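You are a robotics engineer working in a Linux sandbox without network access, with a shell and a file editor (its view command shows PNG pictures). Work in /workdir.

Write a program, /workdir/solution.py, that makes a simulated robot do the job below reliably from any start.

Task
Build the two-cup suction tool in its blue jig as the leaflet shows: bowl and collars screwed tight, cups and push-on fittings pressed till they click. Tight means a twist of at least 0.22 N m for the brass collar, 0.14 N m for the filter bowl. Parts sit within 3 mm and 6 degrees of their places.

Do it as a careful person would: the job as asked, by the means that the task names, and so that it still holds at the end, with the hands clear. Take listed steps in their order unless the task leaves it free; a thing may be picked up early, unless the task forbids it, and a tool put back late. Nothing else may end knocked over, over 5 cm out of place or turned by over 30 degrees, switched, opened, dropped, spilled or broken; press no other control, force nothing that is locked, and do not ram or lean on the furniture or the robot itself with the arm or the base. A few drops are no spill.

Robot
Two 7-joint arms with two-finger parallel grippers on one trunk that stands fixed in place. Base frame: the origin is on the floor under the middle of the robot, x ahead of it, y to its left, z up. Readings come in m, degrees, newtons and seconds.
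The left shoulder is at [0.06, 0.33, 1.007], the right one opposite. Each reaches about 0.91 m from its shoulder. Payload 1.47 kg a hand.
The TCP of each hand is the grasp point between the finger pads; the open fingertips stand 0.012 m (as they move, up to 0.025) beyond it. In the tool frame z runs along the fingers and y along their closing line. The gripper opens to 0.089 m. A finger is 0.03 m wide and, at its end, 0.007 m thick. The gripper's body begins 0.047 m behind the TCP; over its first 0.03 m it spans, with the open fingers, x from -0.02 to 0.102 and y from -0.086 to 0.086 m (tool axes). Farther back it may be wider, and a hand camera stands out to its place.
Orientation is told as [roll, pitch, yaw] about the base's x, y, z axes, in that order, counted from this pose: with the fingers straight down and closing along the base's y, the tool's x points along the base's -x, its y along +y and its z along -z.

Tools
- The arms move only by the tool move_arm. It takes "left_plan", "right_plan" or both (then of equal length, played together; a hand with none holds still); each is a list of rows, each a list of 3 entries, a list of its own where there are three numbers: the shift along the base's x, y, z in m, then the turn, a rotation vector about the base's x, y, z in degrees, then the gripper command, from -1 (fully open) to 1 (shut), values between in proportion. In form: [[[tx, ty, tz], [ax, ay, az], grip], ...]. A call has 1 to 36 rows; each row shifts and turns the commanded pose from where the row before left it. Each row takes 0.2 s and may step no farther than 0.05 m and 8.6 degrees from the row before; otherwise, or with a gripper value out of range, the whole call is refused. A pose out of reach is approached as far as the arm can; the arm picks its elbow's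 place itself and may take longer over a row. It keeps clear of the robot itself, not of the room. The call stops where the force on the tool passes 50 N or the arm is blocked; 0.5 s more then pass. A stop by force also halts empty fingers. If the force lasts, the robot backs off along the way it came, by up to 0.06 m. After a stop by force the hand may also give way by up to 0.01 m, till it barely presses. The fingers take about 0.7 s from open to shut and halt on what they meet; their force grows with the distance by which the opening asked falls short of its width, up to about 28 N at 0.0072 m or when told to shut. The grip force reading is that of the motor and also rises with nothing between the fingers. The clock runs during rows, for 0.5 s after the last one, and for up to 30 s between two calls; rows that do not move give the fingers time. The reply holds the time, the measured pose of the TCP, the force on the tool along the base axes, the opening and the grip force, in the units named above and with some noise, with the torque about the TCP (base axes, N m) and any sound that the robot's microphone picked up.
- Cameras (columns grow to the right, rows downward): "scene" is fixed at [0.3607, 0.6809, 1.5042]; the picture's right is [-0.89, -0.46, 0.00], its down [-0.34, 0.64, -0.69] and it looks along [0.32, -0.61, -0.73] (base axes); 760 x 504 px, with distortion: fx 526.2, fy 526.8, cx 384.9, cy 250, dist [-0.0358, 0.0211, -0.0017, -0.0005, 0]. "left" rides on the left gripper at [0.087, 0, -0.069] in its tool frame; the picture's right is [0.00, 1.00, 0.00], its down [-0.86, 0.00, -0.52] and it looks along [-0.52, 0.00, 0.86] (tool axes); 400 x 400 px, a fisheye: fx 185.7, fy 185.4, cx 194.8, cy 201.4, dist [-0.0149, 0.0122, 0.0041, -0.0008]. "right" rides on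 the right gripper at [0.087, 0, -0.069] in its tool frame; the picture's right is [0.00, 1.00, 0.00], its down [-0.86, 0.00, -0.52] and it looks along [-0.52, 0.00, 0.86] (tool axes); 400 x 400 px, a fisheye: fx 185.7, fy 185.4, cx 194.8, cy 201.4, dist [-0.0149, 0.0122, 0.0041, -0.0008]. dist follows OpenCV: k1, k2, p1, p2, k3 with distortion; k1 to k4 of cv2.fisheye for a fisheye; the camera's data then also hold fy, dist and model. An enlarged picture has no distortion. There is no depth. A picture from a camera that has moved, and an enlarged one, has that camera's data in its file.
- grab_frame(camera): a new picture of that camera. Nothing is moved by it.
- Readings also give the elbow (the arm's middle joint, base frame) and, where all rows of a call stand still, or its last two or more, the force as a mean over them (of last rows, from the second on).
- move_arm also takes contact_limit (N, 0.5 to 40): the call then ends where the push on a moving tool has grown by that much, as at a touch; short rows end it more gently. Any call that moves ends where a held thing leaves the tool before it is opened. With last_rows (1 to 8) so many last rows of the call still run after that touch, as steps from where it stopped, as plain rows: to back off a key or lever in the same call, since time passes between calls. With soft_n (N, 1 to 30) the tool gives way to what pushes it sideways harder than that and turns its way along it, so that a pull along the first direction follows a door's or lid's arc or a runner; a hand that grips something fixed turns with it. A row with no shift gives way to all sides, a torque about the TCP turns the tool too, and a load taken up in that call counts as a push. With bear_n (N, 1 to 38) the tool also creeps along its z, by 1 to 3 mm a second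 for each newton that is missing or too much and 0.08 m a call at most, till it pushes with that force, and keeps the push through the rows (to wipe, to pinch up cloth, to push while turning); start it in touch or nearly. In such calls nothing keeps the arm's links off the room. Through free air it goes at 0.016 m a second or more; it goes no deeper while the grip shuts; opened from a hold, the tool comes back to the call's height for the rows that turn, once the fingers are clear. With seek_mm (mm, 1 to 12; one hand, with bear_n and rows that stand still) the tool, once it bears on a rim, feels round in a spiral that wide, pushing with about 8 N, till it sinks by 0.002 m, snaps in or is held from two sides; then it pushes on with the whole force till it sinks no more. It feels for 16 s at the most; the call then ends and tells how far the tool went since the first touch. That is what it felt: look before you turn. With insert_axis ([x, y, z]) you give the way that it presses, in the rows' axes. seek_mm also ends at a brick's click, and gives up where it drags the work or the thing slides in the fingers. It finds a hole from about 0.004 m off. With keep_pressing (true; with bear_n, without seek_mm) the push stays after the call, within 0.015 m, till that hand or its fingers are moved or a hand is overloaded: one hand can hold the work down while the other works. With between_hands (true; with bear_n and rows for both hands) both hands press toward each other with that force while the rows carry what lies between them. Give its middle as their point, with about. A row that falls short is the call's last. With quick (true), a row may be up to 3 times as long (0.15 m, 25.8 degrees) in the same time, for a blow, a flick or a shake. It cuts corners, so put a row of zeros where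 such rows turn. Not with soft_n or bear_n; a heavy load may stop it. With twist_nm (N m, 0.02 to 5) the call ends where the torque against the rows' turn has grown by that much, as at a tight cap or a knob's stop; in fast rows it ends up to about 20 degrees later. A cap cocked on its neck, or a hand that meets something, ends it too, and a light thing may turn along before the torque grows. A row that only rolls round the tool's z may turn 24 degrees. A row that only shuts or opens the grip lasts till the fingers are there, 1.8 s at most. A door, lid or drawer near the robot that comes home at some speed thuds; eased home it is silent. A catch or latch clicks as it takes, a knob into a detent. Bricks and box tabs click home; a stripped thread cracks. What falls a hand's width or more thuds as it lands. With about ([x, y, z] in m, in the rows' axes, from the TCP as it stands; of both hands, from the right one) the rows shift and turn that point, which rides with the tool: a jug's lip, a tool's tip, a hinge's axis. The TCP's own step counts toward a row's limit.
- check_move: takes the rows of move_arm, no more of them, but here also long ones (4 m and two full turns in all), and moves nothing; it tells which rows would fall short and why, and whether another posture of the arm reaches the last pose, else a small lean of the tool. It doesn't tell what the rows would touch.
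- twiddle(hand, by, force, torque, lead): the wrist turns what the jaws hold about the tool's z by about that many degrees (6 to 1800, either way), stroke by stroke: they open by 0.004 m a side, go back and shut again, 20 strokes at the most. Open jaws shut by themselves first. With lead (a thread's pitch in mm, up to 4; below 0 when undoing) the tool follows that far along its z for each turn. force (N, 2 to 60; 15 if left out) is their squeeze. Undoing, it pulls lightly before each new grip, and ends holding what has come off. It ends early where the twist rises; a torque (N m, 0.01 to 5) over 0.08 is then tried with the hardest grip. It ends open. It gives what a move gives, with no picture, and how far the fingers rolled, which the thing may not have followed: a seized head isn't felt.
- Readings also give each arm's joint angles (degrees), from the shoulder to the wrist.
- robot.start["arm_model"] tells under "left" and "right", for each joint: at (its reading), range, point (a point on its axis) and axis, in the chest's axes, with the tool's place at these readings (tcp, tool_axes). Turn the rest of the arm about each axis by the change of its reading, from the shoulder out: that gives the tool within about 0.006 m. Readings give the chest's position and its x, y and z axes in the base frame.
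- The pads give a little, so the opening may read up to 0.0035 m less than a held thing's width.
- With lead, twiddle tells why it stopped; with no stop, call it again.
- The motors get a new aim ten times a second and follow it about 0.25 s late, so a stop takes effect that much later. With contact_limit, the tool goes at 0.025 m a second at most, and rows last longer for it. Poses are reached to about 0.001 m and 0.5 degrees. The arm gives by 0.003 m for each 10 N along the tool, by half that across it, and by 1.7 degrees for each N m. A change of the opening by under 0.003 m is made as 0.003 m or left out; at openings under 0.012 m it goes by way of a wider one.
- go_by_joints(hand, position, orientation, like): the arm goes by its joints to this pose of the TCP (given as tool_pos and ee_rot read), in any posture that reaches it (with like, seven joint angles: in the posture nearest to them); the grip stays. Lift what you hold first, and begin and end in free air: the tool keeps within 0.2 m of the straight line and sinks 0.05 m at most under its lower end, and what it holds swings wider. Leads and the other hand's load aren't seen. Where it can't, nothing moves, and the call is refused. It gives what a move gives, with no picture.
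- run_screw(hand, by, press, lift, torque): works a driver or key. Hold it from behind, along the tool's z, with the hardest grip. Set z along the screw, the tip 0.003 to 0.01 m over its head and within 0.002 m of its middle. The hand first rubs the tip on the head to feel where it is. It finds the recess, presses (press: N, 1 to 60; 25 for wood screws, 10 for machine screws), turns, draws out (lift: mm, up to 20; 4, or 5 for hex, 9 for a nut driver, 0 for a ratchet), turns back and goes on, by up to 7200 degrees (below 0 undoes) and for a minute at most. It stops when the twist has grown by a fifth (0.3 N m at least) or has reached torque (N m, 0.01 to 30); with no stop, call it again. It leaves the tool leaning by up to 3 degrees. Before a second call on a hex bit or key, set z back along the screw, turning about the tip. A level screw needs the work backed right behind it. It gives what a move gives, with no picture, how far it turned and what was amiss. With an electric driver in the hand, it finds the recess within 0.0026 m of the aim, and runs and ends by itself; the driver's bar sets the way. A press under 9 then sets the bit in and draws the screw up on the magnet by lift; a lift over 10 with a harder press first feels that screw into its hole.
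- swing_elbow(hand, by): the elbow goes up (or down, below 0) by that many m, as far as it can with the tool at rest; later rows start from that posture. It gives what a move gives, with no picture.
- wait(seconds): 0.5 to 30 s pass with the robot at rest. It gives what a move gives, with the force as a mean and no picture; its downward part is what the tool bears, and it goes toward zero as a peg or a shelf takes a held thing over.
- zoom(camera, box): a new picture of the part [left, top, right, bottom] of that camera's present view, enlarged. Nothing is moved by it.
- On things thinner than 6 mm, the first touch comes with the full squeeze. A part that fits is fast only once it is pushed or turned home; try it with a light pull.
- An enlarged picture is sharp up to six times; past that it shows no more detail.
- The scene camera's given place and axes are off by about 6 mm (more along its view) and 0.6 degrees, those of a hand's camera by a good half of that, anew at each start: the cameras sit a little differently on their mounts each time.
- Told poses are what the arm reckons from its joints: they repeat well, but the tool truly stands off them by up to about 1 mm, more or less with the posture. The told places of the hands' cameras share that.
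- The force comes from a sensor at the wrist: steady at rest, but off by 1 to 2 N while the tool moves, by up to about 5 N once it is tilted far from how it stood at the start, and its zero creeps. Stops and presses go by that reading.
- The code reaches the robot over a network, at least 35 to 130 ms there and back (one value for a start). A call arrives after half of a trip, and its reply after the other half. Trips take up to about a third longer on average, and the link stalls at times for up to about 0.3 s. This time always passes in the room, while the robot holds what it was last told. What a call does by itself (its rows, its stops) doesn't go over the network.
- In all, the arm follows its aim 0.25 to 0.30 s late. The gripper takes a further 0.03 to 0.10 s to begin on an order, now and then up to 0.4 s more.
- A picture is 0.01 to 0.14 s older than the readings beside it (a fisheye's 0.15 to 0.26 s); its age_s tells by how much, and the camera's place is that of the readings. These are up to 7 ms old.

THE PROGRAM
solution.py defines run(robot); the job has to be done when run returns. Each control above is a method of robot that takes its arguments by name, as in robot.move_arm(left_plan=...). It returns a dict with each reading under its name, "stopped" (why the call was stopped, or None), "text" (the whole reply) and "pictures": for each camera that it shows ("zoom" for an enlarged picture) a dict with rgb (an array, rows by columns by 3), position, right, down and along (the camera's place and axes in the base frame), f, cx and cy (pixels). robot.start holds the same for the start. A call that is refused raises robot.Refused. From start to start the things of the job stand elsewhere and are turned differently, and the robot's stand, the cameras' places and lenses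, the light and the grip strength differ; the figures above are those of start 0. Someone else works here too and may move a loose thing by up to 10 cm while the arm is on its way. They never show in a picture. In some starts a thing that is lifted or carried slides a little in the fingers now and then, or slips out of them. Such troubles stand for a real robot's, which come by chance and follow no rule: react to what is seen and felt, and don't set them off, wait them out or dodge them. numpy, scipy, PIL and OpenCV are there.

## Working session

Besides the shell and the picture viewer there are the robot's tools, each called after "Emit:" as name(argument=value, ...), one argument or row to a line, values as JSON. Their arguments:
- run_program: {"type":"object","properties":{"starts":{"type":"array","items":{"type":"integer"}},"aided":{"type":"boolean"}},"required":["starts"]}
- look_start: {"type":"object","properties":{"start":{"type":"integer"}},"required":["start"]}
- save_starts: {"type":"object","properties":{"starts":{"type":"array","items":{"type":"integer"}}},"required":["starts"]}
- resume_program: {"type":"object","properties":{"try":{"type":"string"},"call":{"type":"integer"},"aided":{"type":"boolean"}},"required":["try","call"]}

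Start 0 reads:
time: 0.0
left_tool_pos: [0.4012, 0.2313, 1.0988]
left_ee_rot: [0.2, -0.1, 0.1]
left_force: [0.0, 0.0, 0.0]
left_moment: [0.0, 0.0, 0.0]
left_width: 0.0889
left_finger_force: 0.1
left_joint angles: [84.4, -40.4, -45.5, 116.4, -27.8, 94.0, -135.4]
left_elbow: [0.0821, 0.4949, 1.254]
right_tool_pos: [0.3818, -0.0855, 1.0593]
right_ee_rot: [0.0, 0.0, 0.0]
right_force: [0.0, 0.0, 0.0]
right_moment: [0.0, 0.0, 0.0]
right_width: 0.0889
right_finger_force: 0.0
right_joint angles: [45.3, -14.7, -7.1, 116.9, -1.9, 77.6, -141.1]
right_elbow: [0.0478, -0.3521, 1.3042]
chest position: [0.0, -0.0, 1.0071]
chest axes: [[1.0, 0.0, 0.0], [0.0, 1.0, 0.0], [0.0, 0.0, 1.0]]
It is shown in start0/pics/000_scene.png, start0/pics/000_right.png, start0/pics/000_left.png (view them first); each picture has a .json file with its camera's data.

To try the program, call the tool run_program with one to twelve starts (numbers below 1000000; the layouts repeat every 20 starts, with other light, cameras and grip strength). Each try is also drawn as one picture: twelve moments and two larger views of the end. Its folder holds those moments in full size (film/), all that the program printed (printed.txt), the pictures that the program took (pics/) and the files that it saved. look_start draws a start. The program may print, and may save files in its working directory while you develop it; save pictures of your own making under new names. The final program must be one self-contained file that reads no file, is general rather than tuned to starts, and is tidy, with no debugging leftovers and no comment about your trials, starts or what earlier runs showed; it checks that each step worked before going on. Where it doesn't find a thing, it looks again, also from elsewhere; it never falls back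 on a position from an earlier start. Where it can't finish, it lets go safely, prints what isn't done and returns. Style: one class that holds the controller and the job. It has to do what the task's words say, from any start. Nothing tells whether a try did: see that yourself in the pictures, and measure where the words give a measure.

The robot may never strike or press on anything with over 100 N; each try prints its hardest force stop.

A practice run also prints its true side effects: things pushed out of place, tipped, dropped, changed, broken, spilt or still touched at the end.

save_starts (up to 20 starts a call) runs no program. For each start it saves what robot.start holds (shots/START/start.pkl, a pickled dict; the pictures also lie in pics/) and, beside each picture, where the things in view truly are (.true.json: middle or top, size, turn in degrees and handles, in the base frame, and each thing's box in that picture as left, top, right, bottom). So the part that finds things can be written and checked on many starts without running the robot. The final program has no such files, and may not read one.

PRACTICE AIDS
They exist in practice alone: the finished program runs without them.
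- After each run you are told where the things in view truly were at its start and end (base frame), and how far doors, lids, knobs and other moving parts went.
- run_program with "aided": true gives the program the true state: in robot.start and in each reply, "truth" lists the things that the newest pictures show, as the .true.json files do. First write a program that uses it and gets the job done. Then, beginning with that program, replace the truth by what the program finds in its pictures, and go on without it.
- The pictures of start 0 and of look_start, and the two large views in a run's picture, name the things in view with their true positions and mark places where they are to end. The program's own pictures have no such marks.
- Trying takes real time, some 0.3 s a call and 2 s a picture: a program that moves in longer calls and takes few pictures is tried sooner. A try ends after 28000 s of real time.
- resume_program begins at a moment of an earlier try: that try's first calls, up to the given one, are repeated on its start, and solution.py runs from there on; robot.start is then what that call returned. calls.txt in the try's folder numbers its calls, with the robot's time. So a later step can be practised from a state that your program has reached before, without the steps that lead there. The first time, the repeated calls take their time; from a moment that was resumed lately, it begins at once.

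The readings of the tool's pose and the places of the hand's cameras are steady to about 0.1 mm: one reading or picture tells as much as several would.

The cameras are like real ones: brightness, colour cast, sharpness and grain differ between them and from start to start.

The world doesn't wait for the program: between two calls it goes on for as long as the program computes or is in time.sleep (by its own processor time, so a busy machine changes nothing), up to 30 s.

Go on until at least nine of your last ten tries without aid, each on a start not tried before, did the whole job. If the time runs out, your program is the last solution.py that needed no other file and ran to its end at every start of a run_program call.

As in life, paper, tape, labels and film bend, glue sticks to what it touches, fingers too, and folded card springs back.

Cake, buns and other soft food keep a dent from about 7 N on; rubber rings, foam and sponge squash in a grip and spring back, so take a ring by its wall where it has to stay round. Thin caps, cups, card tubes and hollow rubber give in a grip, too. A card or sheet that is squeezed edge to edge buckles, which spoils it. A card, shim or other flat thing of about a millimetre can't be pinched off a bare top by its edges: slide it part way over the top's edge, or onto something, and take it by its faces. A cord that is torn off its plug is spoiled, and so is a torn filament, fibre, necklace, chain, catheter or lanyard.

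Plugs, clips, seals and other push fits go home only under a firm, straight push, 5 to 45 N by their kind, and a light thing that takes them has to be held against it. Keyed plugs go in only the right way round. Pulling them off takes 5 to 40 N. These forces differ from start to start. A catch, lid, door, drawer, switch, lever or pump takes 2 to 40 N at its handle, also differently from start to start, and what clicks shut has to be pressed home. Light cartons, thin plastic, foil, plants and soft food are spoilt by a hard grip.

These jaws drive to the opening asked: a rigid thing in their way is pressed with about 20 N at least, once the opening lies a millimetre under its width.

```bash
cd /workdir; ls -laR . | head -50; cat start0/pics/*.json | head -100; nproc; free -g; python3 --version
```

```text
.:
total 16
drwxr-xr-x  4 agent agent 4096 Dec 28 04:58 .
drwxr-xr-x 22 root  root  4096 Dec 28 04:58 ..
drwxr-xr-x  2 agent agent 4096 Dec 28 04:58 pics
drwxr-xr-x  3 agent agent 4096 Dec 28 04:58 start0

./pics:
total 8
drwxr-xr-x 2 agent agent 4096 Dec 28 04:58 .
drwxr-xr-x 4 agent agent 4096 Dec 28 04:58 ..

./start0:
total 12
drwxr-xr-x 3 agent agent 4096 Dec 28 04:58 .
drwxr-xr-x 4 agent agent 4096 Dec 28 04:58 ..
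drwxr-xr-x 2 agent agent 4096 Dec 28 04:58 pics

./start0/pics:
total 956
drwxr-xr-x 2 agent agent   4096 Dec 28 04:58 .
drwxr-xr-x 3 agent agent   4096 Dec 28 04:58 ..
-rw-r--r-- 1 agent agent    272 Jan  1  1970 000_left.json
-rw-r--r-- 1 agent agent 255104 Jan  1  1970 000_left.png
-rw-r--r-- 1 agent agent    274 Jan  1  1970 000_right.json
-rw-r--r-- 1 agent agent 237118 Jan  1  1970 000_right.png
-rw-r--r-- 1 agent agent    279 Jan  1  1970 000_scene.json
-rw-r--r-- 1 agent agent 461924 Jan  1  1970 000_scene.png
{"position": [0.315, 0.2312, 1.1681], "right": [-0.0006, 1.0, 0.0028], "down": [0.8554, -0.0009, 0.5181], "along": [0.5181, 0.0027, -0.8554], "f": 185.7, "cx": 194.8, "cy": 201.4, "fy": 185.4, "dist": [-0.0149, 0.0122, 0.0041, -0.0008], "model": "fisheye", "age_s": 0.179}{"position": [0.2951, -0.0863, 1.129], "right": [0.0011, 1.0, -0.0002], "down": [0.8557, -0.0008, 0.5175], "along": [0.5175, -0.0008, -0.8557], "f": 185.7, "cx": 194.8, "cy": 201.4, "fy": 185.4, "dist": [-0.0149, 0.0122, 0.0041, -0.0008], "model": "fisheye", "age_s": 0.182}{"position": [0.3607, 0.6809, 1.5042], "right": [-0.8865, -0.4628, 0.0], "down": [-0.3356, 0.6429, -0.6885], "along": [0.3186, -0.6103, -0.7253], "f": 526.2, "cx": 384.9, "cy": 250.0, "fy": 526.8, "dist": [-0.0358, 0.0211, -0.0017, -0.0005, 0], "model": "radial", "age_s": 0.025}2
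               total        used        free      shared  buff/cache   available
Mem:               3           0           3           0           0           3
Swap:              0           0           0
Python 3.13.15
```

View /workdir/start0/pics/000_scene.png

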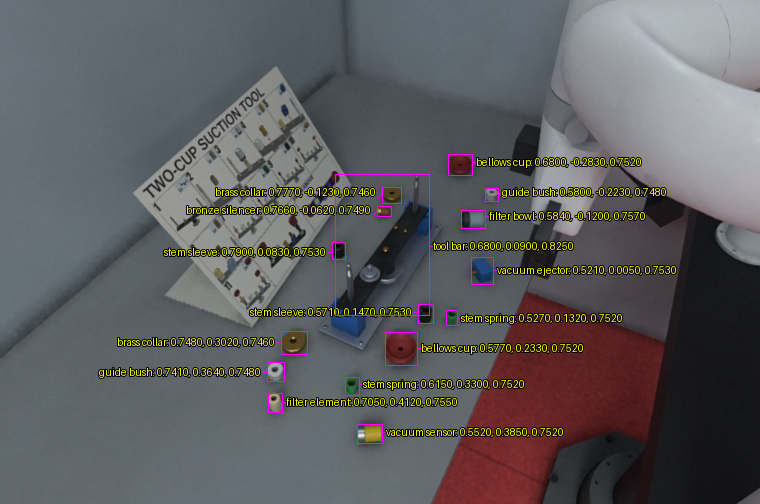

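View /workdir/start0/pics/000_right.png

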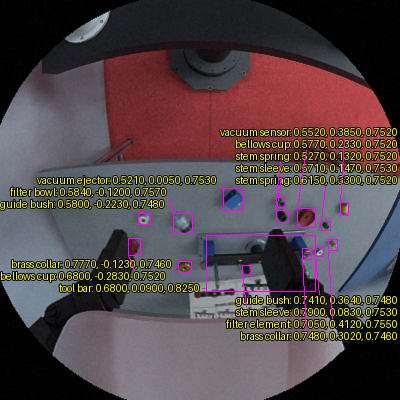

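View /workdir/start0/pics/000_left.png

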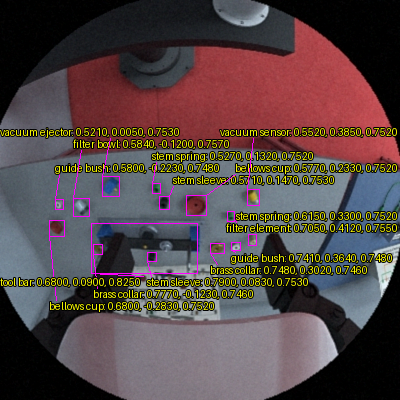

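Emit:
save_starts(
  starts=[0,1,2,3,4,5,6,7,8,9,10,11,12,13,14,15,16,17,18,19],
)

```text
shots/0: start.pkl, pics/000_scene.true.json, pics/000_right.true.json, pics/000_left.true.json
shots/1: start.pkl, pics/000_scene.true.json, pics/000_right.true.json, pics/000_left.true.json
shots/2: start.pkl, pics/000_scene.true.json, pics/000_right.true.json, pics/000_left.true.json
shots/3: start.pkl, pics/000_scene.true.json, pics/000_right.true.json, pics/000_left.true.json
shots/4: start.pkl, pics/000_scene.true.json, pics/000_right.true.json, pics/000_left.true.json
shots/5: start.pkl, pics/000_scene.true.json, pics/000_right.true.json, pics/000_left.true.json
shots/6: start.pkl, pics/000_scene.true.json, pics/000_right.true.json, pics/000_left.true.json
shots/7: start.pkl, pics/000_scene.true.json, pics/000_right.true.json, pics/000_left.true.json
shots/8: start.pkl, pics/000_scene.true.json, pics/000_right.true.json, pics/000_left.true.json
shots/9: start.pkl, pics/000_scene.true.json, pics/000_right.true.json, pics/000_left.true.json
shots/10: start.pkl, pics/000_scene.true.json, pics/000_right.true.json, pics/000_left.true.json
shots/11: start.pkl, pics/000_scene.true.json, pics/000_right.true.json, pics/000_left.true.json
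shots/12: start.pkl, pics/000_scene.true.json, pics/000_right.true.json, pics/000_left.true.json
shots/13: start.pkl, pics/000_scene.true.json, pics/000_right.true.json, pics/000_left.true.json
shots/14: start.pkl, pics/000_scene.true.json, pics/000_right.true.json, pics/000_left.true.json
shots/15: start.pkl, pics/000_scene.true.json, pics/000_right.true.json, pics/000_left.true.json
shots/16: start.pkl, pics/000_scene.true.json, pics/000_right.true.json, pics/000_left.true.json
shots/17: start.pkl, pics/000_scene.true.json, pics/000_right.true.json, pics/000_left.true.json
shots/18: start.pkl, pics/000_scene.true.json, pics/000_right.true.json, pics/000_left.true.json
shots/19: start.pkl, pics/000_scene.true.json, pics/000_right.true.json, pics/000_left.true.json
```

```bash
cd /workdir; cat > solution.py <<'EOF'
import numpy as np
from PIL import Image
def run(robot):
    print(robot.start.keys())
    print(robot.start["text"])
    print(robot.start.get("truth"))
    print(robot.start["arm_model"])
    for i,b in enumerate([[120,60,370,330],[130,130,260,260],[220,60,350,190],[180,200,310,330],[250,140,370,260],[310,170,450,350],[340,230,420,310],[370,170,450,270]]):
        r=robot.zoom(camera="scene",box=b)
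        print(r["text"], {k:(v if k!='rgb' else v.shape) for k,v in r["pictures"]["zoom"].items()})
EOF
```

```text
(no output)
```

Emit:
run_program(
  starts=[0],
  aided=true,
)

```text
start 0: the program ran to its end; ended at 1 s after 8 calls; force stops 0; side effects: none; picture: runs/002_start0/film.png
truly, at the start (base frame, m): guide bush middle [0.741, 0.364, 0.748], turned -86.0 degrees; stem spring middle [0.615, 0.33, 0.752], turned -62.0 degrees; stem sleeve middle [0.571, 0.147, 0.753], turned 82.0 degrees; guide bush middle [0.58, -0.223, 0.748], turned 138.0 degrees; stem spring middle [0.527, 0.132, 0.752], turned -135.0 degrees; stem sleeve middle [0.79, 0.083, 0.753], turned -176.0 degrees; filter element middle [0.705, 0.412, 0.755], turned 67.0 degrees; brass collar middle [0.748, 0.302, 0.746], turned -94.0 degrees; bellows cup middle [0.577, 0.233, 0.752], turned 13.0 degrees; brass collar middle [0.777, -0.123, 0.746], turned -43.0 degrees; bellows cup middle [0.68, -0.283, 0.752], turned -157.0 degrees; filter bowl middle [0.584, -0.12, 0.757], turned -148.0 degrees; vacuum sensor middle [0.552, 0.385, 0.752], turned -148.0 degrees; vacuum ejector middle [0.521, 0.005, 0.753], turned 47.0 degrees; bronze silencer middle [0.766, -0.062, 0.749], turned -165.0 degrees; tool bar middle [0.68, 0.09, 0.825], turned -90.0 degrees
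truly, at the end (base frame, m): guide bush middle [0.741, 0.364, 0.748], turned -86.0 degrees; stem spring middle [0.615, 0.33, 0.752], turned -62.0 degrees; stem sleeve middle [0.571, 0.147, 0.753], turned 82.0 degrees; guide bush middle [0.58, -0.223, 0.748], turned 138.0 degrees; stem spring middle [0.527, 0.132, 0.752], turned -135.0 degrees; stem sleeve middle [0.79, 0.083, 0.753], turned -176.0 degrees; filter element middle [0.705, 0.412, 0.755], turned 67.0 degrees; brass collar middle [0.748, 0.302, 0.746], turned -94.0 degrees; bellows cup middle [0.577, 0.233, 0.752], turned 13.0 degrees; brass collar middle [0.777, -0.123, 0.746], turned -43.0 degrees; bellows cup middle [0.68, -0.283, 0.752], turned -157.0 degrees; filter bowl middle [0.584, -0.12, 0.757], turned -148.0 degrees; vacuum sensor middle [0.552, 0.385, 0.752], turned -148.0 degrees; vacuum ejector middle [0.521, 0.005, 0.753], turned 47.0 degrees; bronze silencer middle [0.766, -0.062, 0.749], turned -165.0 degrees; tool bar middle [0.68, 0.09, 0.825], turned -90.0 degrees
[-1.0, 0.0002, -0.0006], [0.0002, 1.0, -0.0002], [0.0006, -0.0002, -1.0]]}}
1.85 times; it has an f, cx and cy of its own {'position': array([0.3607, 0.6809, 1.5042]), 'right': array([-0.8865, -0.4628,  0.    ]), 'down': array([-0.3356,  0.6429, -0.6885]), 'along': array([ 0.3186, -0.6103, -0.7253]), 'f': 976.0, 'cx': 641.6, 'cy': 354.5, 'age_s': 0.039, 'rgb': (505, 760, 3)}
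3.86 times; it has an f, cx and cy of its own {'position': array([0.3607, 0.6809, 1.5042]), 'right': array([-0.8865, -0.4628,  0.    ]), 'down': array([-0.3356,  0.6429, -0.6885]), 'along': array([ 0.3186, -0.6103, -0.7253]), 'f': 2029.5, 'cx': 1116.2, 'cy': 464.8, 'age_s': 0.049, 'rgb': (505, 760, 3)}
3.86 times; it has an f, cx and cy of its own {'position': array([0.3607, 0.6809, 1.5042]), 'right': array([-0.8865, -0.4628,  0.    ]), 'down': array([-0.3356,  0.6429, -0.6885]), 'along': array([ 0.3186, -0.6103, -0.7253]), 'f': 2030.8, 'cx': 767.2, 'cy': 735.6, 'age_s': 0.026, 'rgb': (505, 760, 3)}
3.86 times; it has an f, cx and cy of its own {'position': array([0.3607, 0.6809, 1.5042]), 'right': array([-0.8865, -0.4628,  0.    ]), 'down': array([-0.3356,  0.6429, -0.6885]), 'along': array([ 0.3186, -0.6103, -0.7253]), 'f': 2033.3, 'cx': 922.8, 'cy': 193.1, 'age_s': 0.037, 'rgb': (505, 760, 3)}
4.20 times; it has an f, cx and cy of its own {'position': array([0.3607, 0.6809, 1.5042]), 'right': array([-0.8865, -0.4628,  0.    ]), 'down': array([-0.3356,  0.6429, -0.6885]), 'along': array([ 0.3186, -0.6103, -0.7253]), 'f': 2210.5, 'cx': 695.3, 'cy': 462.2, 'age_s': 0.047, 'rgb': (505, 760, 3)}
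2.80 times; it has an f, cx and cy of its own {'position': array([0.3607, 0.6809, 1.5042]), 'right': array([-0.8865, -0.4628,  0.    ]), 'down': array([-0.3356,  0.6429, -0.6885]), 'along': array([ 0.3186, -0.6103, -0.7253]), 'f': 1473.6, 'cx': 393.5, 'cy': 223.9, 'age_s': 0.034, 'rgb': (505, 760, 3)}
6.31 times; it has an f, cx and cy of its own {'position': array([0.3607, 0.6809, 1.5042]), 'right': array([-0.8865, -0.4628,  0.    ]), 'down': array([-0.3356,  0.6429, -0.6885]), 'along': array([ 0.3186, -0.6103, -0.7253]), 'f': 3319.1, 'cx': 410.8, 'cy': 125.6, 'age_s': 0.035, 'rgb': (505, 760, 3)}
5.05 times; it has an f, cx and cy of its own {'position': array([0.3607, 0.6809, 1.5042]), 'right': array([-0.8865, -0.4628,  0.    ]), 'down': array([-0.3356,  0.6429, -0.6885]), 'along': array([ 0.3186, -0.6103, -0.7253]), 'f': 2654.7, 'cx': 253.1, 'cy': 403.4, 'age_s': 0.022, 'rgb': (505, 760, 3)}
```

```bash
cd /workdir; ls -R runs/002_start0; cat runs/002_start0/printed.txt | cut -c1-6000; cat shots/0/pics/000_scene.true.json
```

```text
runs/002_start0:
calls.txt
film
film.png
pics
printed.txt
solution.py

runs/002_start0/film:
00_0s.png
01_0s.png
02_0s.png
03_0s.png
04_0s.png
05_0s.png
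06_1s.png
07_1s.png
08_1s.png
09_1s.png
10_1s.png
11_1s.png

runs/002_start0/pics:
000_left.json
000_left.png
000_right.json
000_right.png
000_scene.json
000_scene.png
001_zoom.json
001_zoom.png
002_zoom.json
002_zoom.png
003_zoom.json
003_zoom.png
004_zoom.json
004_zoom.png
005_zoom.json
005_zoom.png
006_zoom.json
006_zoom.png
007_zoom.json
007_zoom.png
008_zoom.json
008_zoom.png
dict_keys(['stopped', 'text', 'time', 'left_tool_pos', 'left_ee_rot', 'left_force', 'left_moment', 'left_width', 'left_finger_force', 'left_joint angles', 'left_elbow', 'right_tool_pos', 'right_ee_rot', 'right_force', 'right_moment', 'right_width', 'right_finger_force', 'right_joint angles', 'right_elbow', 'chest position', 'chest axes', 'truth', 'pictures', 'arm_model'])
time: 0.0
left_tool_pos: [0.4012, 0.2313, 1.0988]
left_ee_rot: [0.2, -0.1, 0.1]
left_force: [0.0, 0.0, 0.0]
left_moment: [0.0, 0.0, 0.0]
left_width: 0.0889
left_finger_force: 0.1
left_joint angles: [84.4, -40.4, -45.5, 116.4, -27.8, 94.0, -135.4]
left_elbow: [0.0821, 0.4949, 1.254]
right_tool_pos: [0.3818, -0.0855, 1.0593]
right_ee_rot: [0.0, 0.0, 0.0]
right_force: [0.0, 0.0, 0.0]
right_moment: [0.0, 0.0, 0.0]
right_width: 0.0889
right_finger_force: 0.0
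right_joint angles: [45.3, -14.7, -7.1, 116.9, -1.9, 77.6, -141.1]
right_elbow: [0.0478, -0.3521, 1.3042]
chest position: [0.0, -0.0, 1.0071]
chest axes: [[1.0, 0.0, 0.0], [0.0, 1.0, 0.0], [0.0, 0.0, 1.0]]
[{'name': 'guide bush', 'centre': [0.741, 0.364, 0.748], 'size': [0.026, 0.026, 0.016], 'yaw': -86.0, 'tilt': 0, 'foot_top_z': [0.74, 0.756]}, {'name': 'stem spring', 'centre': [0.615, 0.33, 0.752], 'size': [0.02, 0.019, 0.024], 'yaw': -62.0, 'tilt': 0, 'foot_top_z': [0.74, 0.764]}, {'name': 'stem sleeve', 'centre': [0.571, 0.147, 0.753], 'size': [0.024, 0.024, 0.026], 'yaw': 82.0, 'tilt': 0, 'foot_top_z': [0.74, 0.766]}, {'name': 'guide bush', 'centre': [0.58, -0.223, 0.748], 'size': [0.026, 0.026, 0.016], 'yaw': 138.0, 'tilt': 0, 'foot_top_z': [0.74, 0.756]}, {'name': 'stem spring', 'centre': [0.527, 0.132, 0.752], 'size': [0.02, 0.019, 0.024], 'yaw': -135.0, 'tilt': 0, 'foot_top_z': [0.74, 0.764]}, {'name': 'stem sleeve', 'centre': [0.79, 0.083, 0.753], 'size': [0.024, 0.024, 0.026], 'yaw': -176.0, 'tilt': 0, 'foot_top_z': [0.74, 0.766]}, {'name': 'filter element', 'centre': [0.705, 0.412, 0.755], 'size': [0.018, 0.018, 0.03], 'yaw': 67.0, 'tilt': 0, 'foot_top_z': [0.74, 0.77]}, {'name': 'brass collar', 'centre': [0.748, 0.302, 0.746], 'size': [0.042, 0.042, 0.012], 'yaw': -94.0, 'tilt': 0, 'foot_top_z': [0.74, 0.752]}, {'name': 'bellows cup', 'centre': [0.577, 0.233, 0.752], 'size': [0.054, 0.054, 0.024], 'yaw': 13.0, 'tilt': 0, 'foot_top_z': [0.74, 0.764]}, {'name': 'brass collar', 'centre': [0.777, -0.123, 0.746], 'size': [0.042, 0.042, 0.012], 'yaw': -43.0, 'tilt': 0, 'foot_top_z': [0.74, 0.752]}, {'name': 'bellows cup', 'centre': [0.68, -0.283, 0.752], 'size': [0.054, 0.054, 0.024], 'yaw': -157.0, 'tilt': 0, 'foot_top_z': [0.74, 0.764]}, {'name': 'filter bowl',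 'centre': [0.584, -0.12, 0.757], 'size': [0.035, 0.035, 0.044], 'yaw': -148.0, 'tilt': 91, 'foot_top_z': [0.74, 0.775]}, {'name': 'vacuum sensor', 'centre': [0.552, 0.385, 0.752], 'size': [0.024, 0.024, 0.036], 'yaw': -148.0, 'tilt': 90, 'foot_top_z': [0.74, 0.764]}, {'name': 'vacuum ejector', 'centre': [0.521, 0.005, 0.753], 'size': [0.026, 0.038, 0.035], 'yaw': 47.0, 'tilt': 90, 'foot_top_z': [0.74, 0.766]}, {'name': 'bronze silencer', 'centre': [0.766, -0.062, 0.749], 'size': [0.018, 0.018, 0.028], 'yaw': -165.0, 'tilt': 91, 'foot_top_z': [0.74, 0.758]}, {'name': 'tool bar', 'centre': [0.68, 0.09, 0.825], 'size': [0.294, 0.063, 0.143], 'yaw': -90.0, 'tilt': 0, 'foot_top_z': [0.754, 0.897]}]
{'left': {'at': [84.42, -40.44, -45.53, 116.45, -27.81, 93.96, -135.36], 'range': [[-175.0, 175.0], [-116.0, 118.0], [-175.0, 175.0], [-3.0, 181.0], [-175.0, 175.0], [-95.0, 178.0], [-175.0, 175.0]], 'point': [[0.06, 0.33, 0.0], [0.06, 0.33, 0.0], [0.0415, 0.5191, 0.223], [0.0815, 0.4949, 0.2469], [0.3468, 0.2839, 0.3386], [0.3468, 0.2839, 0.3386], [0.401, 0.2309, 0.2415]], 'axis': [[0.0, 0.0, -1.0], [0.9953, 0.0973, 0.0], [0.0631, -0.6456, -0.7611], [0.6443, 0.6088, -0.4629], [-0.7105, 0.7004, -0.0678], [0.7019, 0.7123, 0.0028], [-0.0011, -0.0029, 1.0]], 'slides': [False, False, False, False, False, False, False], 'tcp': [0.4012, 0.2313, 0.0917], 'tool_axes': [[-1.0, -0.0011, -0.0011], [-0.0011, 1.0, 0.0029], [0.0011, 0.0029, -1.0]]}, 'right': {'at': [45.35, -14.69, -7.1, 116.94, -1.87, 77.63, -141.11], 'range': [[-175.0, 175.0], [-116.0, 118.0], [-175.0, 175.0], [-3.0, 181.0], [-175.0, 175.0], [-95.0, 178.0], [-175.0, 175.0]], 'point': [[0.06, -0.33, 0.0], [0.06, -0.33, 0.0], [0.0078, -0.3829, 0.2834], [0.0478, -0.3516, 0.2966], [0.3227, -0.1331, 0.2991], [0.3227, -0.1331, 0.2991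], [0.382, -0.0854, 0.2021]], 'axis': [[0.0, 0.0, 1.0], [-0.7114, 0.7028, 0.0], [-0.1782, -0.1804, 0.9673], [-0.622, 0.7824, 0.0313], [0.7605, 0.6131, -0.2139], [-0.6277, 0.7784, -0.0005], [0.0006, -0.0002, -1.0]], 'slides': [False, False, False, False, False, False, False], 'tcp': [0.382, -0.0855, 0.0523], 'tool_axes': [[-1.0, 0.0002, -0.0006], [0.0002, 1.0, -0.0002], [0.0006, -0.0002, -1.0]]}}
1.85 times; it has an f, cx and cy of its own {'position': array([0.3607, 0.6809, 1.5042]), 'right': array([-0.8865, -0.4628,  0.    ]), 'down': array([-0.3356,  0.6429, -0.6885]), 'along': array([ 0.3186, -0.6103, -0.7253]), 'f': 976.0, 'cx': 641.6, 'cy': 354.5, 'age_s': 0.039, 'rgb': (505, 760, 3)}
3.86 times; it has an f, cx and cy of its own {'position': array([0.3607, 0.6809, 1.5042]), 'right': array([-0.8865, -0.4628,  0.    ]), 'down': array([-0.3356,  0.6429, -0.6885]), 'along': array([ 0.3186, -0.6103, -0.7253]), 'f': 2029.5, 'cx': 1116.2, 'cy': 464.8, 'age_s': 0.049, 'rgb': (505, 760, 3)}
3.86 times; it has an f, cx and cy of its own {'position': array([0.3607, 0.6809, 1.5042]), 'right': array([-0.8865, -0.4628,  0.    ]), 'down': array([-0.3356,  0.6429, -0.6885]), 'along': array([ 0.3186, -0.6103, -0.7253]), 'f': 2030.8, 'cx': 767.2, 'cy': 735.6, 'age_s': 0.026, 'rgb': (505, 760, 3)}
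3.86 times; it has an f, cx and cy of its own {'position': array([0.3607, 0.6809, 1.5042]), 'right': array([-0.8865, -0.4628,  0.    ]), 'down': array([-0.3356,  0.6429, -0.6885]), 'along': array([ 0.3186, -0.6103, -0.7253]), 'f': 2033.3, 'cx': 922.8, 'cy': 193.1, 'age_s': 0.037, 'rgb': (505, 760, 3)}
4.20 times; it has an f, cx and cy of its own {'position': array([0.3607, 0.6809, 1.5042]), 'right': array([-0.8865, -0.4628,  0.    ]), 'down': array([-0.3356,  0.6429, -0.6885]), 'along': array([ 0.3186, -0.6103, -0.7253]), 'f': 2210.5, 'cx': 695.3, 'cy': 462.2, 'age_s': 0.047, 'rgb': (505, 760, 3)}
2.80 times; it has an f, cx and cy of its own {'position': array([0.3607, 0.6809, 1.5042]), 'right': array([-0.8865, -0.4628,  0.    ]), 'down': array([-0.3356,  0.6429, -0.6885]), 'along': array([ 0.3186, -0.6103, -0.7253]), 'f': 1473.6, 'cx': 393.5, 'cy': 223.9, 'age_s': 0.034, 'rgb': (505, 760, 3)}
6.31 times; it has an f, cx and cy of its own {'position': array([0.3607, 0.6809, 1.5042]), 'right': array([-0.8865, -0.4628,  0.    ]), 'down': array([-0.3356,  0.6429, -0.6885]), 'along': array([ 0.3186, -0.6103, -0.7253]), 'f': 3319.1, 'cx': 410.8, 'cy': 125.6, 'age_s': 0.035, 'rgb': (505, 760, 3)}
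5.05 times; it has an f, cx and cy of its own {'position': array([0.3607, 0.6809, 1.5042]), 'right': array([-0.8865, -0.4628,  0.    ]), 'down': array([-0.3356,  0.6429, -0.6885]), 'along': array([ 0.3186, -0.6103, -0.7253]), 'f': 2654.7, 'cx': 253.1, 'cy': 403.4, 'age_s': 0.022, 'rgb': (505, 760, 3)}
{"time_s": 0.0, "things": [{"name": "guide bush", "centre": [0.741, 0.364, 0.748], "size": [0.026, 0.026, 0.016], "yaw": -86.0, "tilt": 0, "foot_top_z": [0.74, 0.756], "box": [267, 362, 284, 381]}, {"name": "stem spring", "centre": [0.615, 0.33, 0.752], "size": [0.02, 0.019, 0.024], "yaw": -62.0, "tilt": 0, "foot_top_z": [0.74, 0.764], "box": [345, 377, 359, 395]}, {"name": "stem sleeve", "centre": [0.571, 0.147, 0.753], "size": [0.024, 0.024, 0.026], "yaw": 82.0, "tilt": 0, "foot_top_z": [0.74, 0.766], "box": [418, 304, 433, 323]}, {"name": "guide bush", "centre": [0.58, -0.223, 0.748], "size": [0.026, 0.026, 0.016], "yaw": 138.0, "tilt": 0, "foot_top_z": [0.74, 0.756], "box": [485, 188, 498, 201]}, {"name": "stem spring", "centre": [0.527, 0.132, 0.752], "size": [0.02, 0.019, 0.024], "yaw": -135.0, "tilt": 0, "foot_top_z": [0.74, 0.764], "box": [446, 310, 457, 325]}, {"name": "stem sleeve", "centre": [0.79, 0.083, 0.753], "size": [0.024, 0.024, 0.026], "yaw": -176.0, "tilt": 0, "foot_top_z": [0.74, 0.766], "box": [332, 242, 345, 259]}, {"name": "filter element", "centre": [0.705, 0.412, 0.755], "size": [0.018, 0.018, 0.03], "yaw": 67.0, "tilt": 0, "foot_top_z": [0.74, 0.77], "box": [268, 393, 282, 412]}, {"name": "brass collar", "centre": [0.748, 0.302, 0.746], "size": [0.042, 0.042, 0.012], "yaw": -94.0, "tilt": 0, "foot_top_z": [0.74, 0.752], "box": [281, 331, 307, 354]}, {"name": "bellows cup", "centre": [0.577, 0.233, 0.752], "size": [0.054, 0.054, 0.024], "yaw": 13.0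, "tilt": 0, "foot_top_z": [0.74, 0.764], "box": [385, 332, 417, 365]}, {"name": "brass collar", "centre": [0.777, -0.123, 0.746], "size": [0.042, 0.042, 0.012], "yaw": -43.0, "tilt": 0, "foot_top_z": [0.74, 0.752], "box": [382, 187, 401, 203]}, {"name": "bellows cup", "centre": [0.68, -0.283, 0.752], "size": [0.054, 0.054, 0.024], "yaw": -157.0, "tilt": 0, "foot_top_z": [0.74, 0.764], "box": [448, 154, 472, 175]}, {"name": "filter bowl", "centre": [0.584, -0.12, 0.757], "size": [0.035, 0.035, 0.044], "yaw": -148.0, "tilt": 91, "foot_top_z": [0.74, 0.775], "box": [461, 210, 485, 228]}, {"name": "vacuum sensor", "centre": [0.552, 0.385, 0.752], "size": [0.024, 0.024, 0.036], "yaw": -148.0, "tilt": 90, "foot_top_z": [0.74, 0.764], "box": [357, 424, 382, 443]}, {"name": "vacuum ejector", "centre": [0.521, 0.005, 0.753], "size": [0.026, 0.038, 0.035], "yaw": 47.0, "tilt": 90, "foot_top_z": [0.74, 0.766], "box": [471, 257, 493, 284]}, {"name": "bronze silencer", "centre": [0.766, -0.062, 0.749], "size": [0.018, 0.018, 0.028], "yaw": -165.0, "tilt": 91, "foot_top_z": [0.74, 0.758], "box": [377, 206, 391, 216]}, {"name": "tool bar", "centre": [0.68, 0.09, 0.825], "size": [0.294, 0.063, 0.143], "yaw": -90.0, "tilt": 0, "foot_top_z": [0.754, 0.897], "box": [335, 174, 429, 315]}]}
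```

View /workdir/runs/002_start0/film.png

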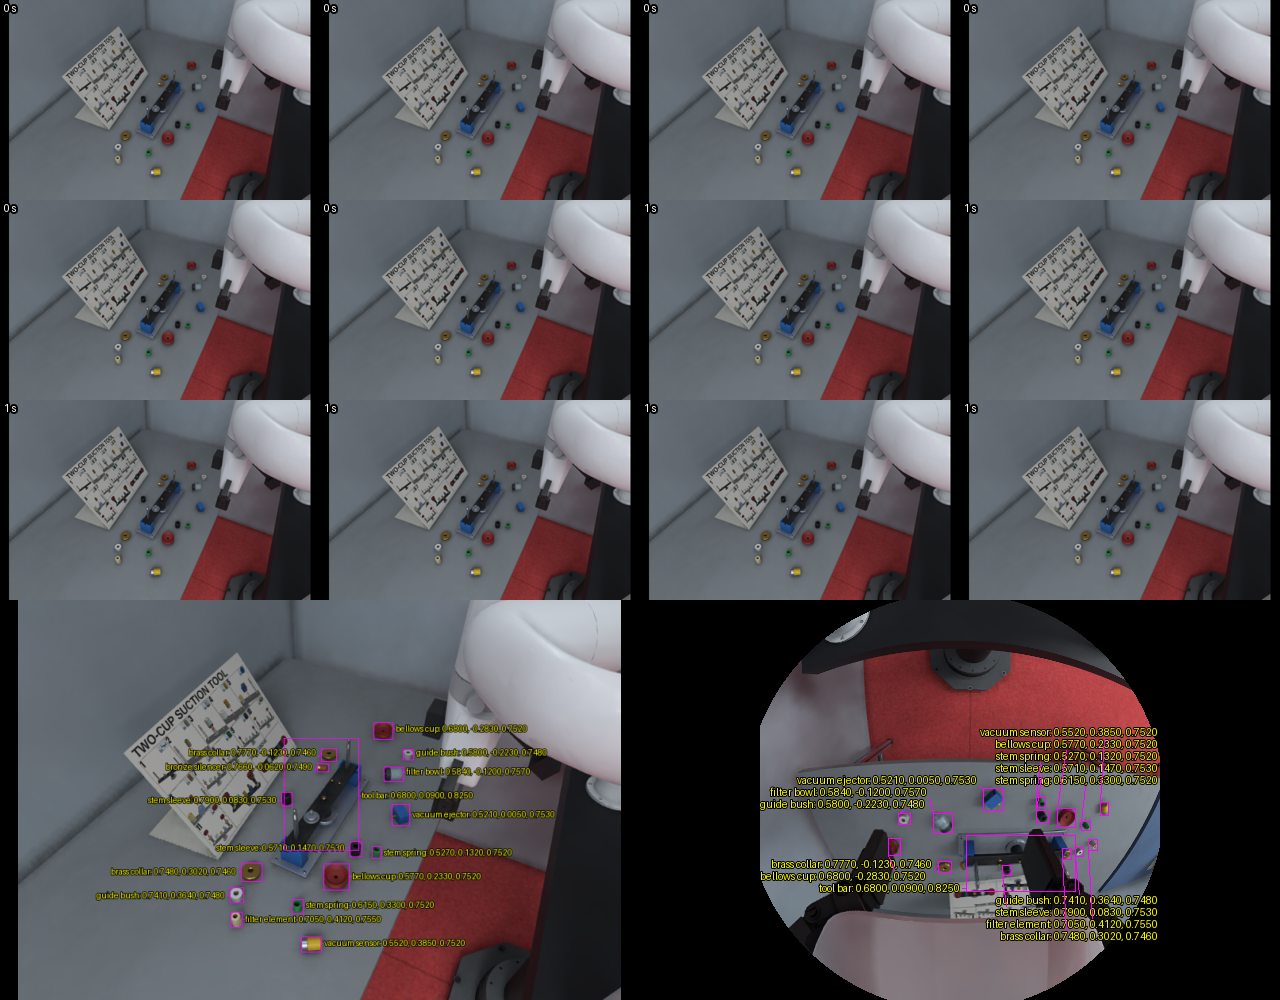

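View /workdir/runs/002_start0/pics/001_zoom.png

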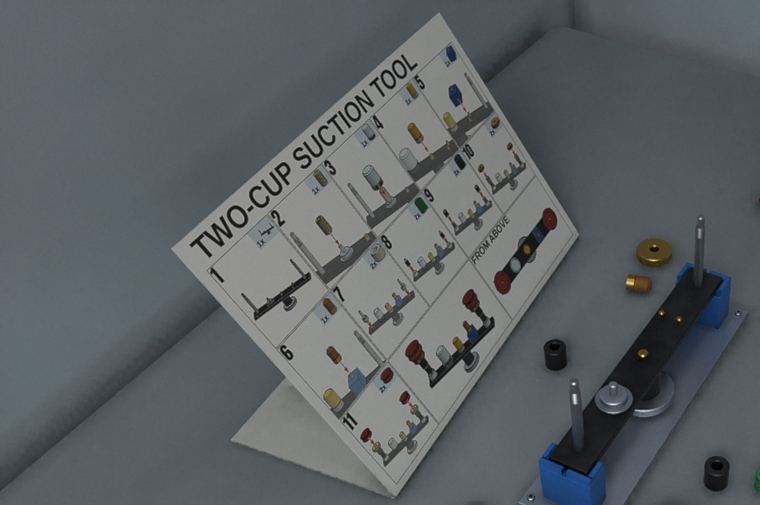

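View /workdir/runs/002_start0/pics/006_zoom.png

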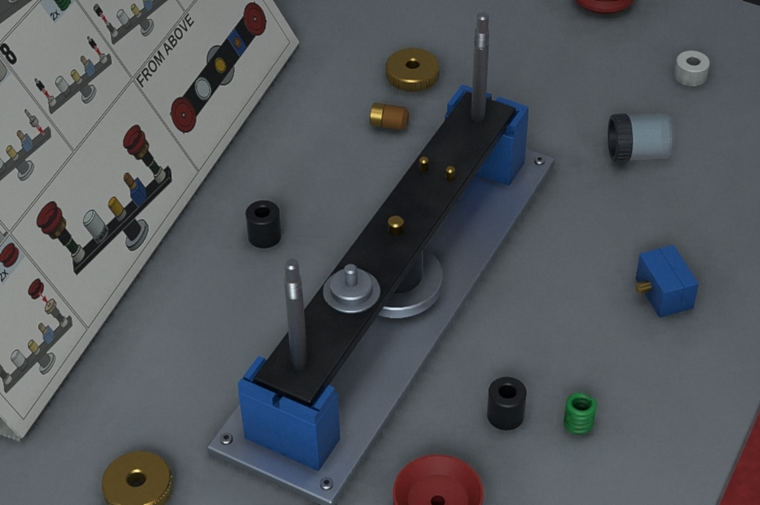

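View /workdir/runs/002_start0/pics/007_zoom.png

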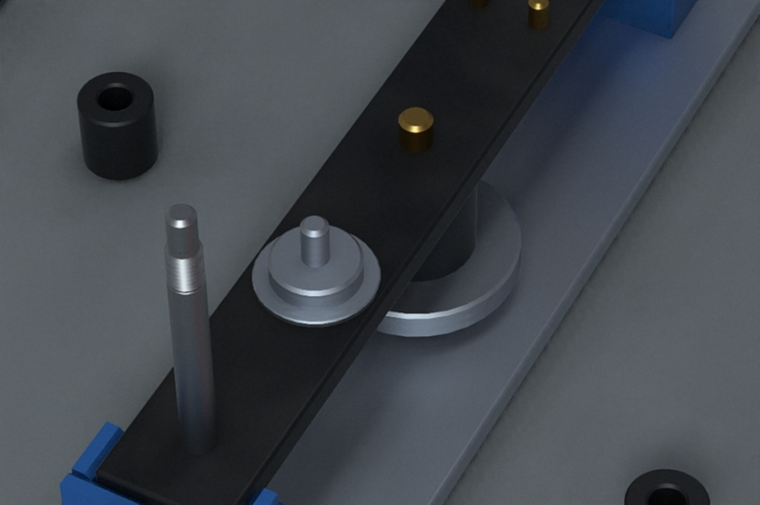

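```bash
cd /workdir; mkdir -p dev; cat > dev/a1.py <<'EOF'
import json,cv2,numpy as np,glob
d='runs/002_start0/pics/'
j1=json.load(open(d+'001_zoom.json'))
src=np.float32([[171,248],[440,13],[579,235],[396,497]])
W,H=1800,1200
Hm=cv2.getPerspectiveTransform(np.float32([[0,0],[W,0],[W,H],[0,H]]),src)
def K(j): return np.array([[j['f'],0,j['cx']],[0,j['f'],j['cy']],[0,0,1]])
out=np.zeros((H,W,3),np.uint8)
for i in [1,2,3,4,5]:
    j=json.load(open(d+f'00{i}_zoom.json')); im=cv2.imread(d+f'00{i}_zoom.png')
    M=K(j)@np.linalg.inv(K(j1))@Hm
    w=cv2.warpPerspective(im,M,(W,H),flags=cv2.WARP_INVERSE_MAP|cv2.INTER_CUBIC)
    m=cv2.warpPerspective(np.ones(im.shape[:2],np.uint8),M,(W,H),flags=cv2.WARP_INVERSE_MAP|cv2.INTER_NEAREST)
    m=cv2.erode(m,np.ones((9,9),np.uint8))
    out[m>0]=w[m>0]
out=np.clip(out*1.7,0,255).astype(np.uint8)
cv2.imwrite('dev/leaflet.png',out)
ims=[cv2.imread(f'shots/{s}/pics/000_scene.png') for s in range(20)]
for k in range(2):
    t=[cv2.resize(im,(507,336),interpolation=cv2.INTER_AREA) for im in ims[k*10:k*10+10]]+[np.zeros((336,507,3),np.uint8)]*2
    cv2.imwrite(f'dev/scenes{k}.png',np.vstack([np.hstack(t[r*3:r*3+3]) for r in range(4)]))
EOF
python3 dev/a1.py
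```

```text
(no output)
```

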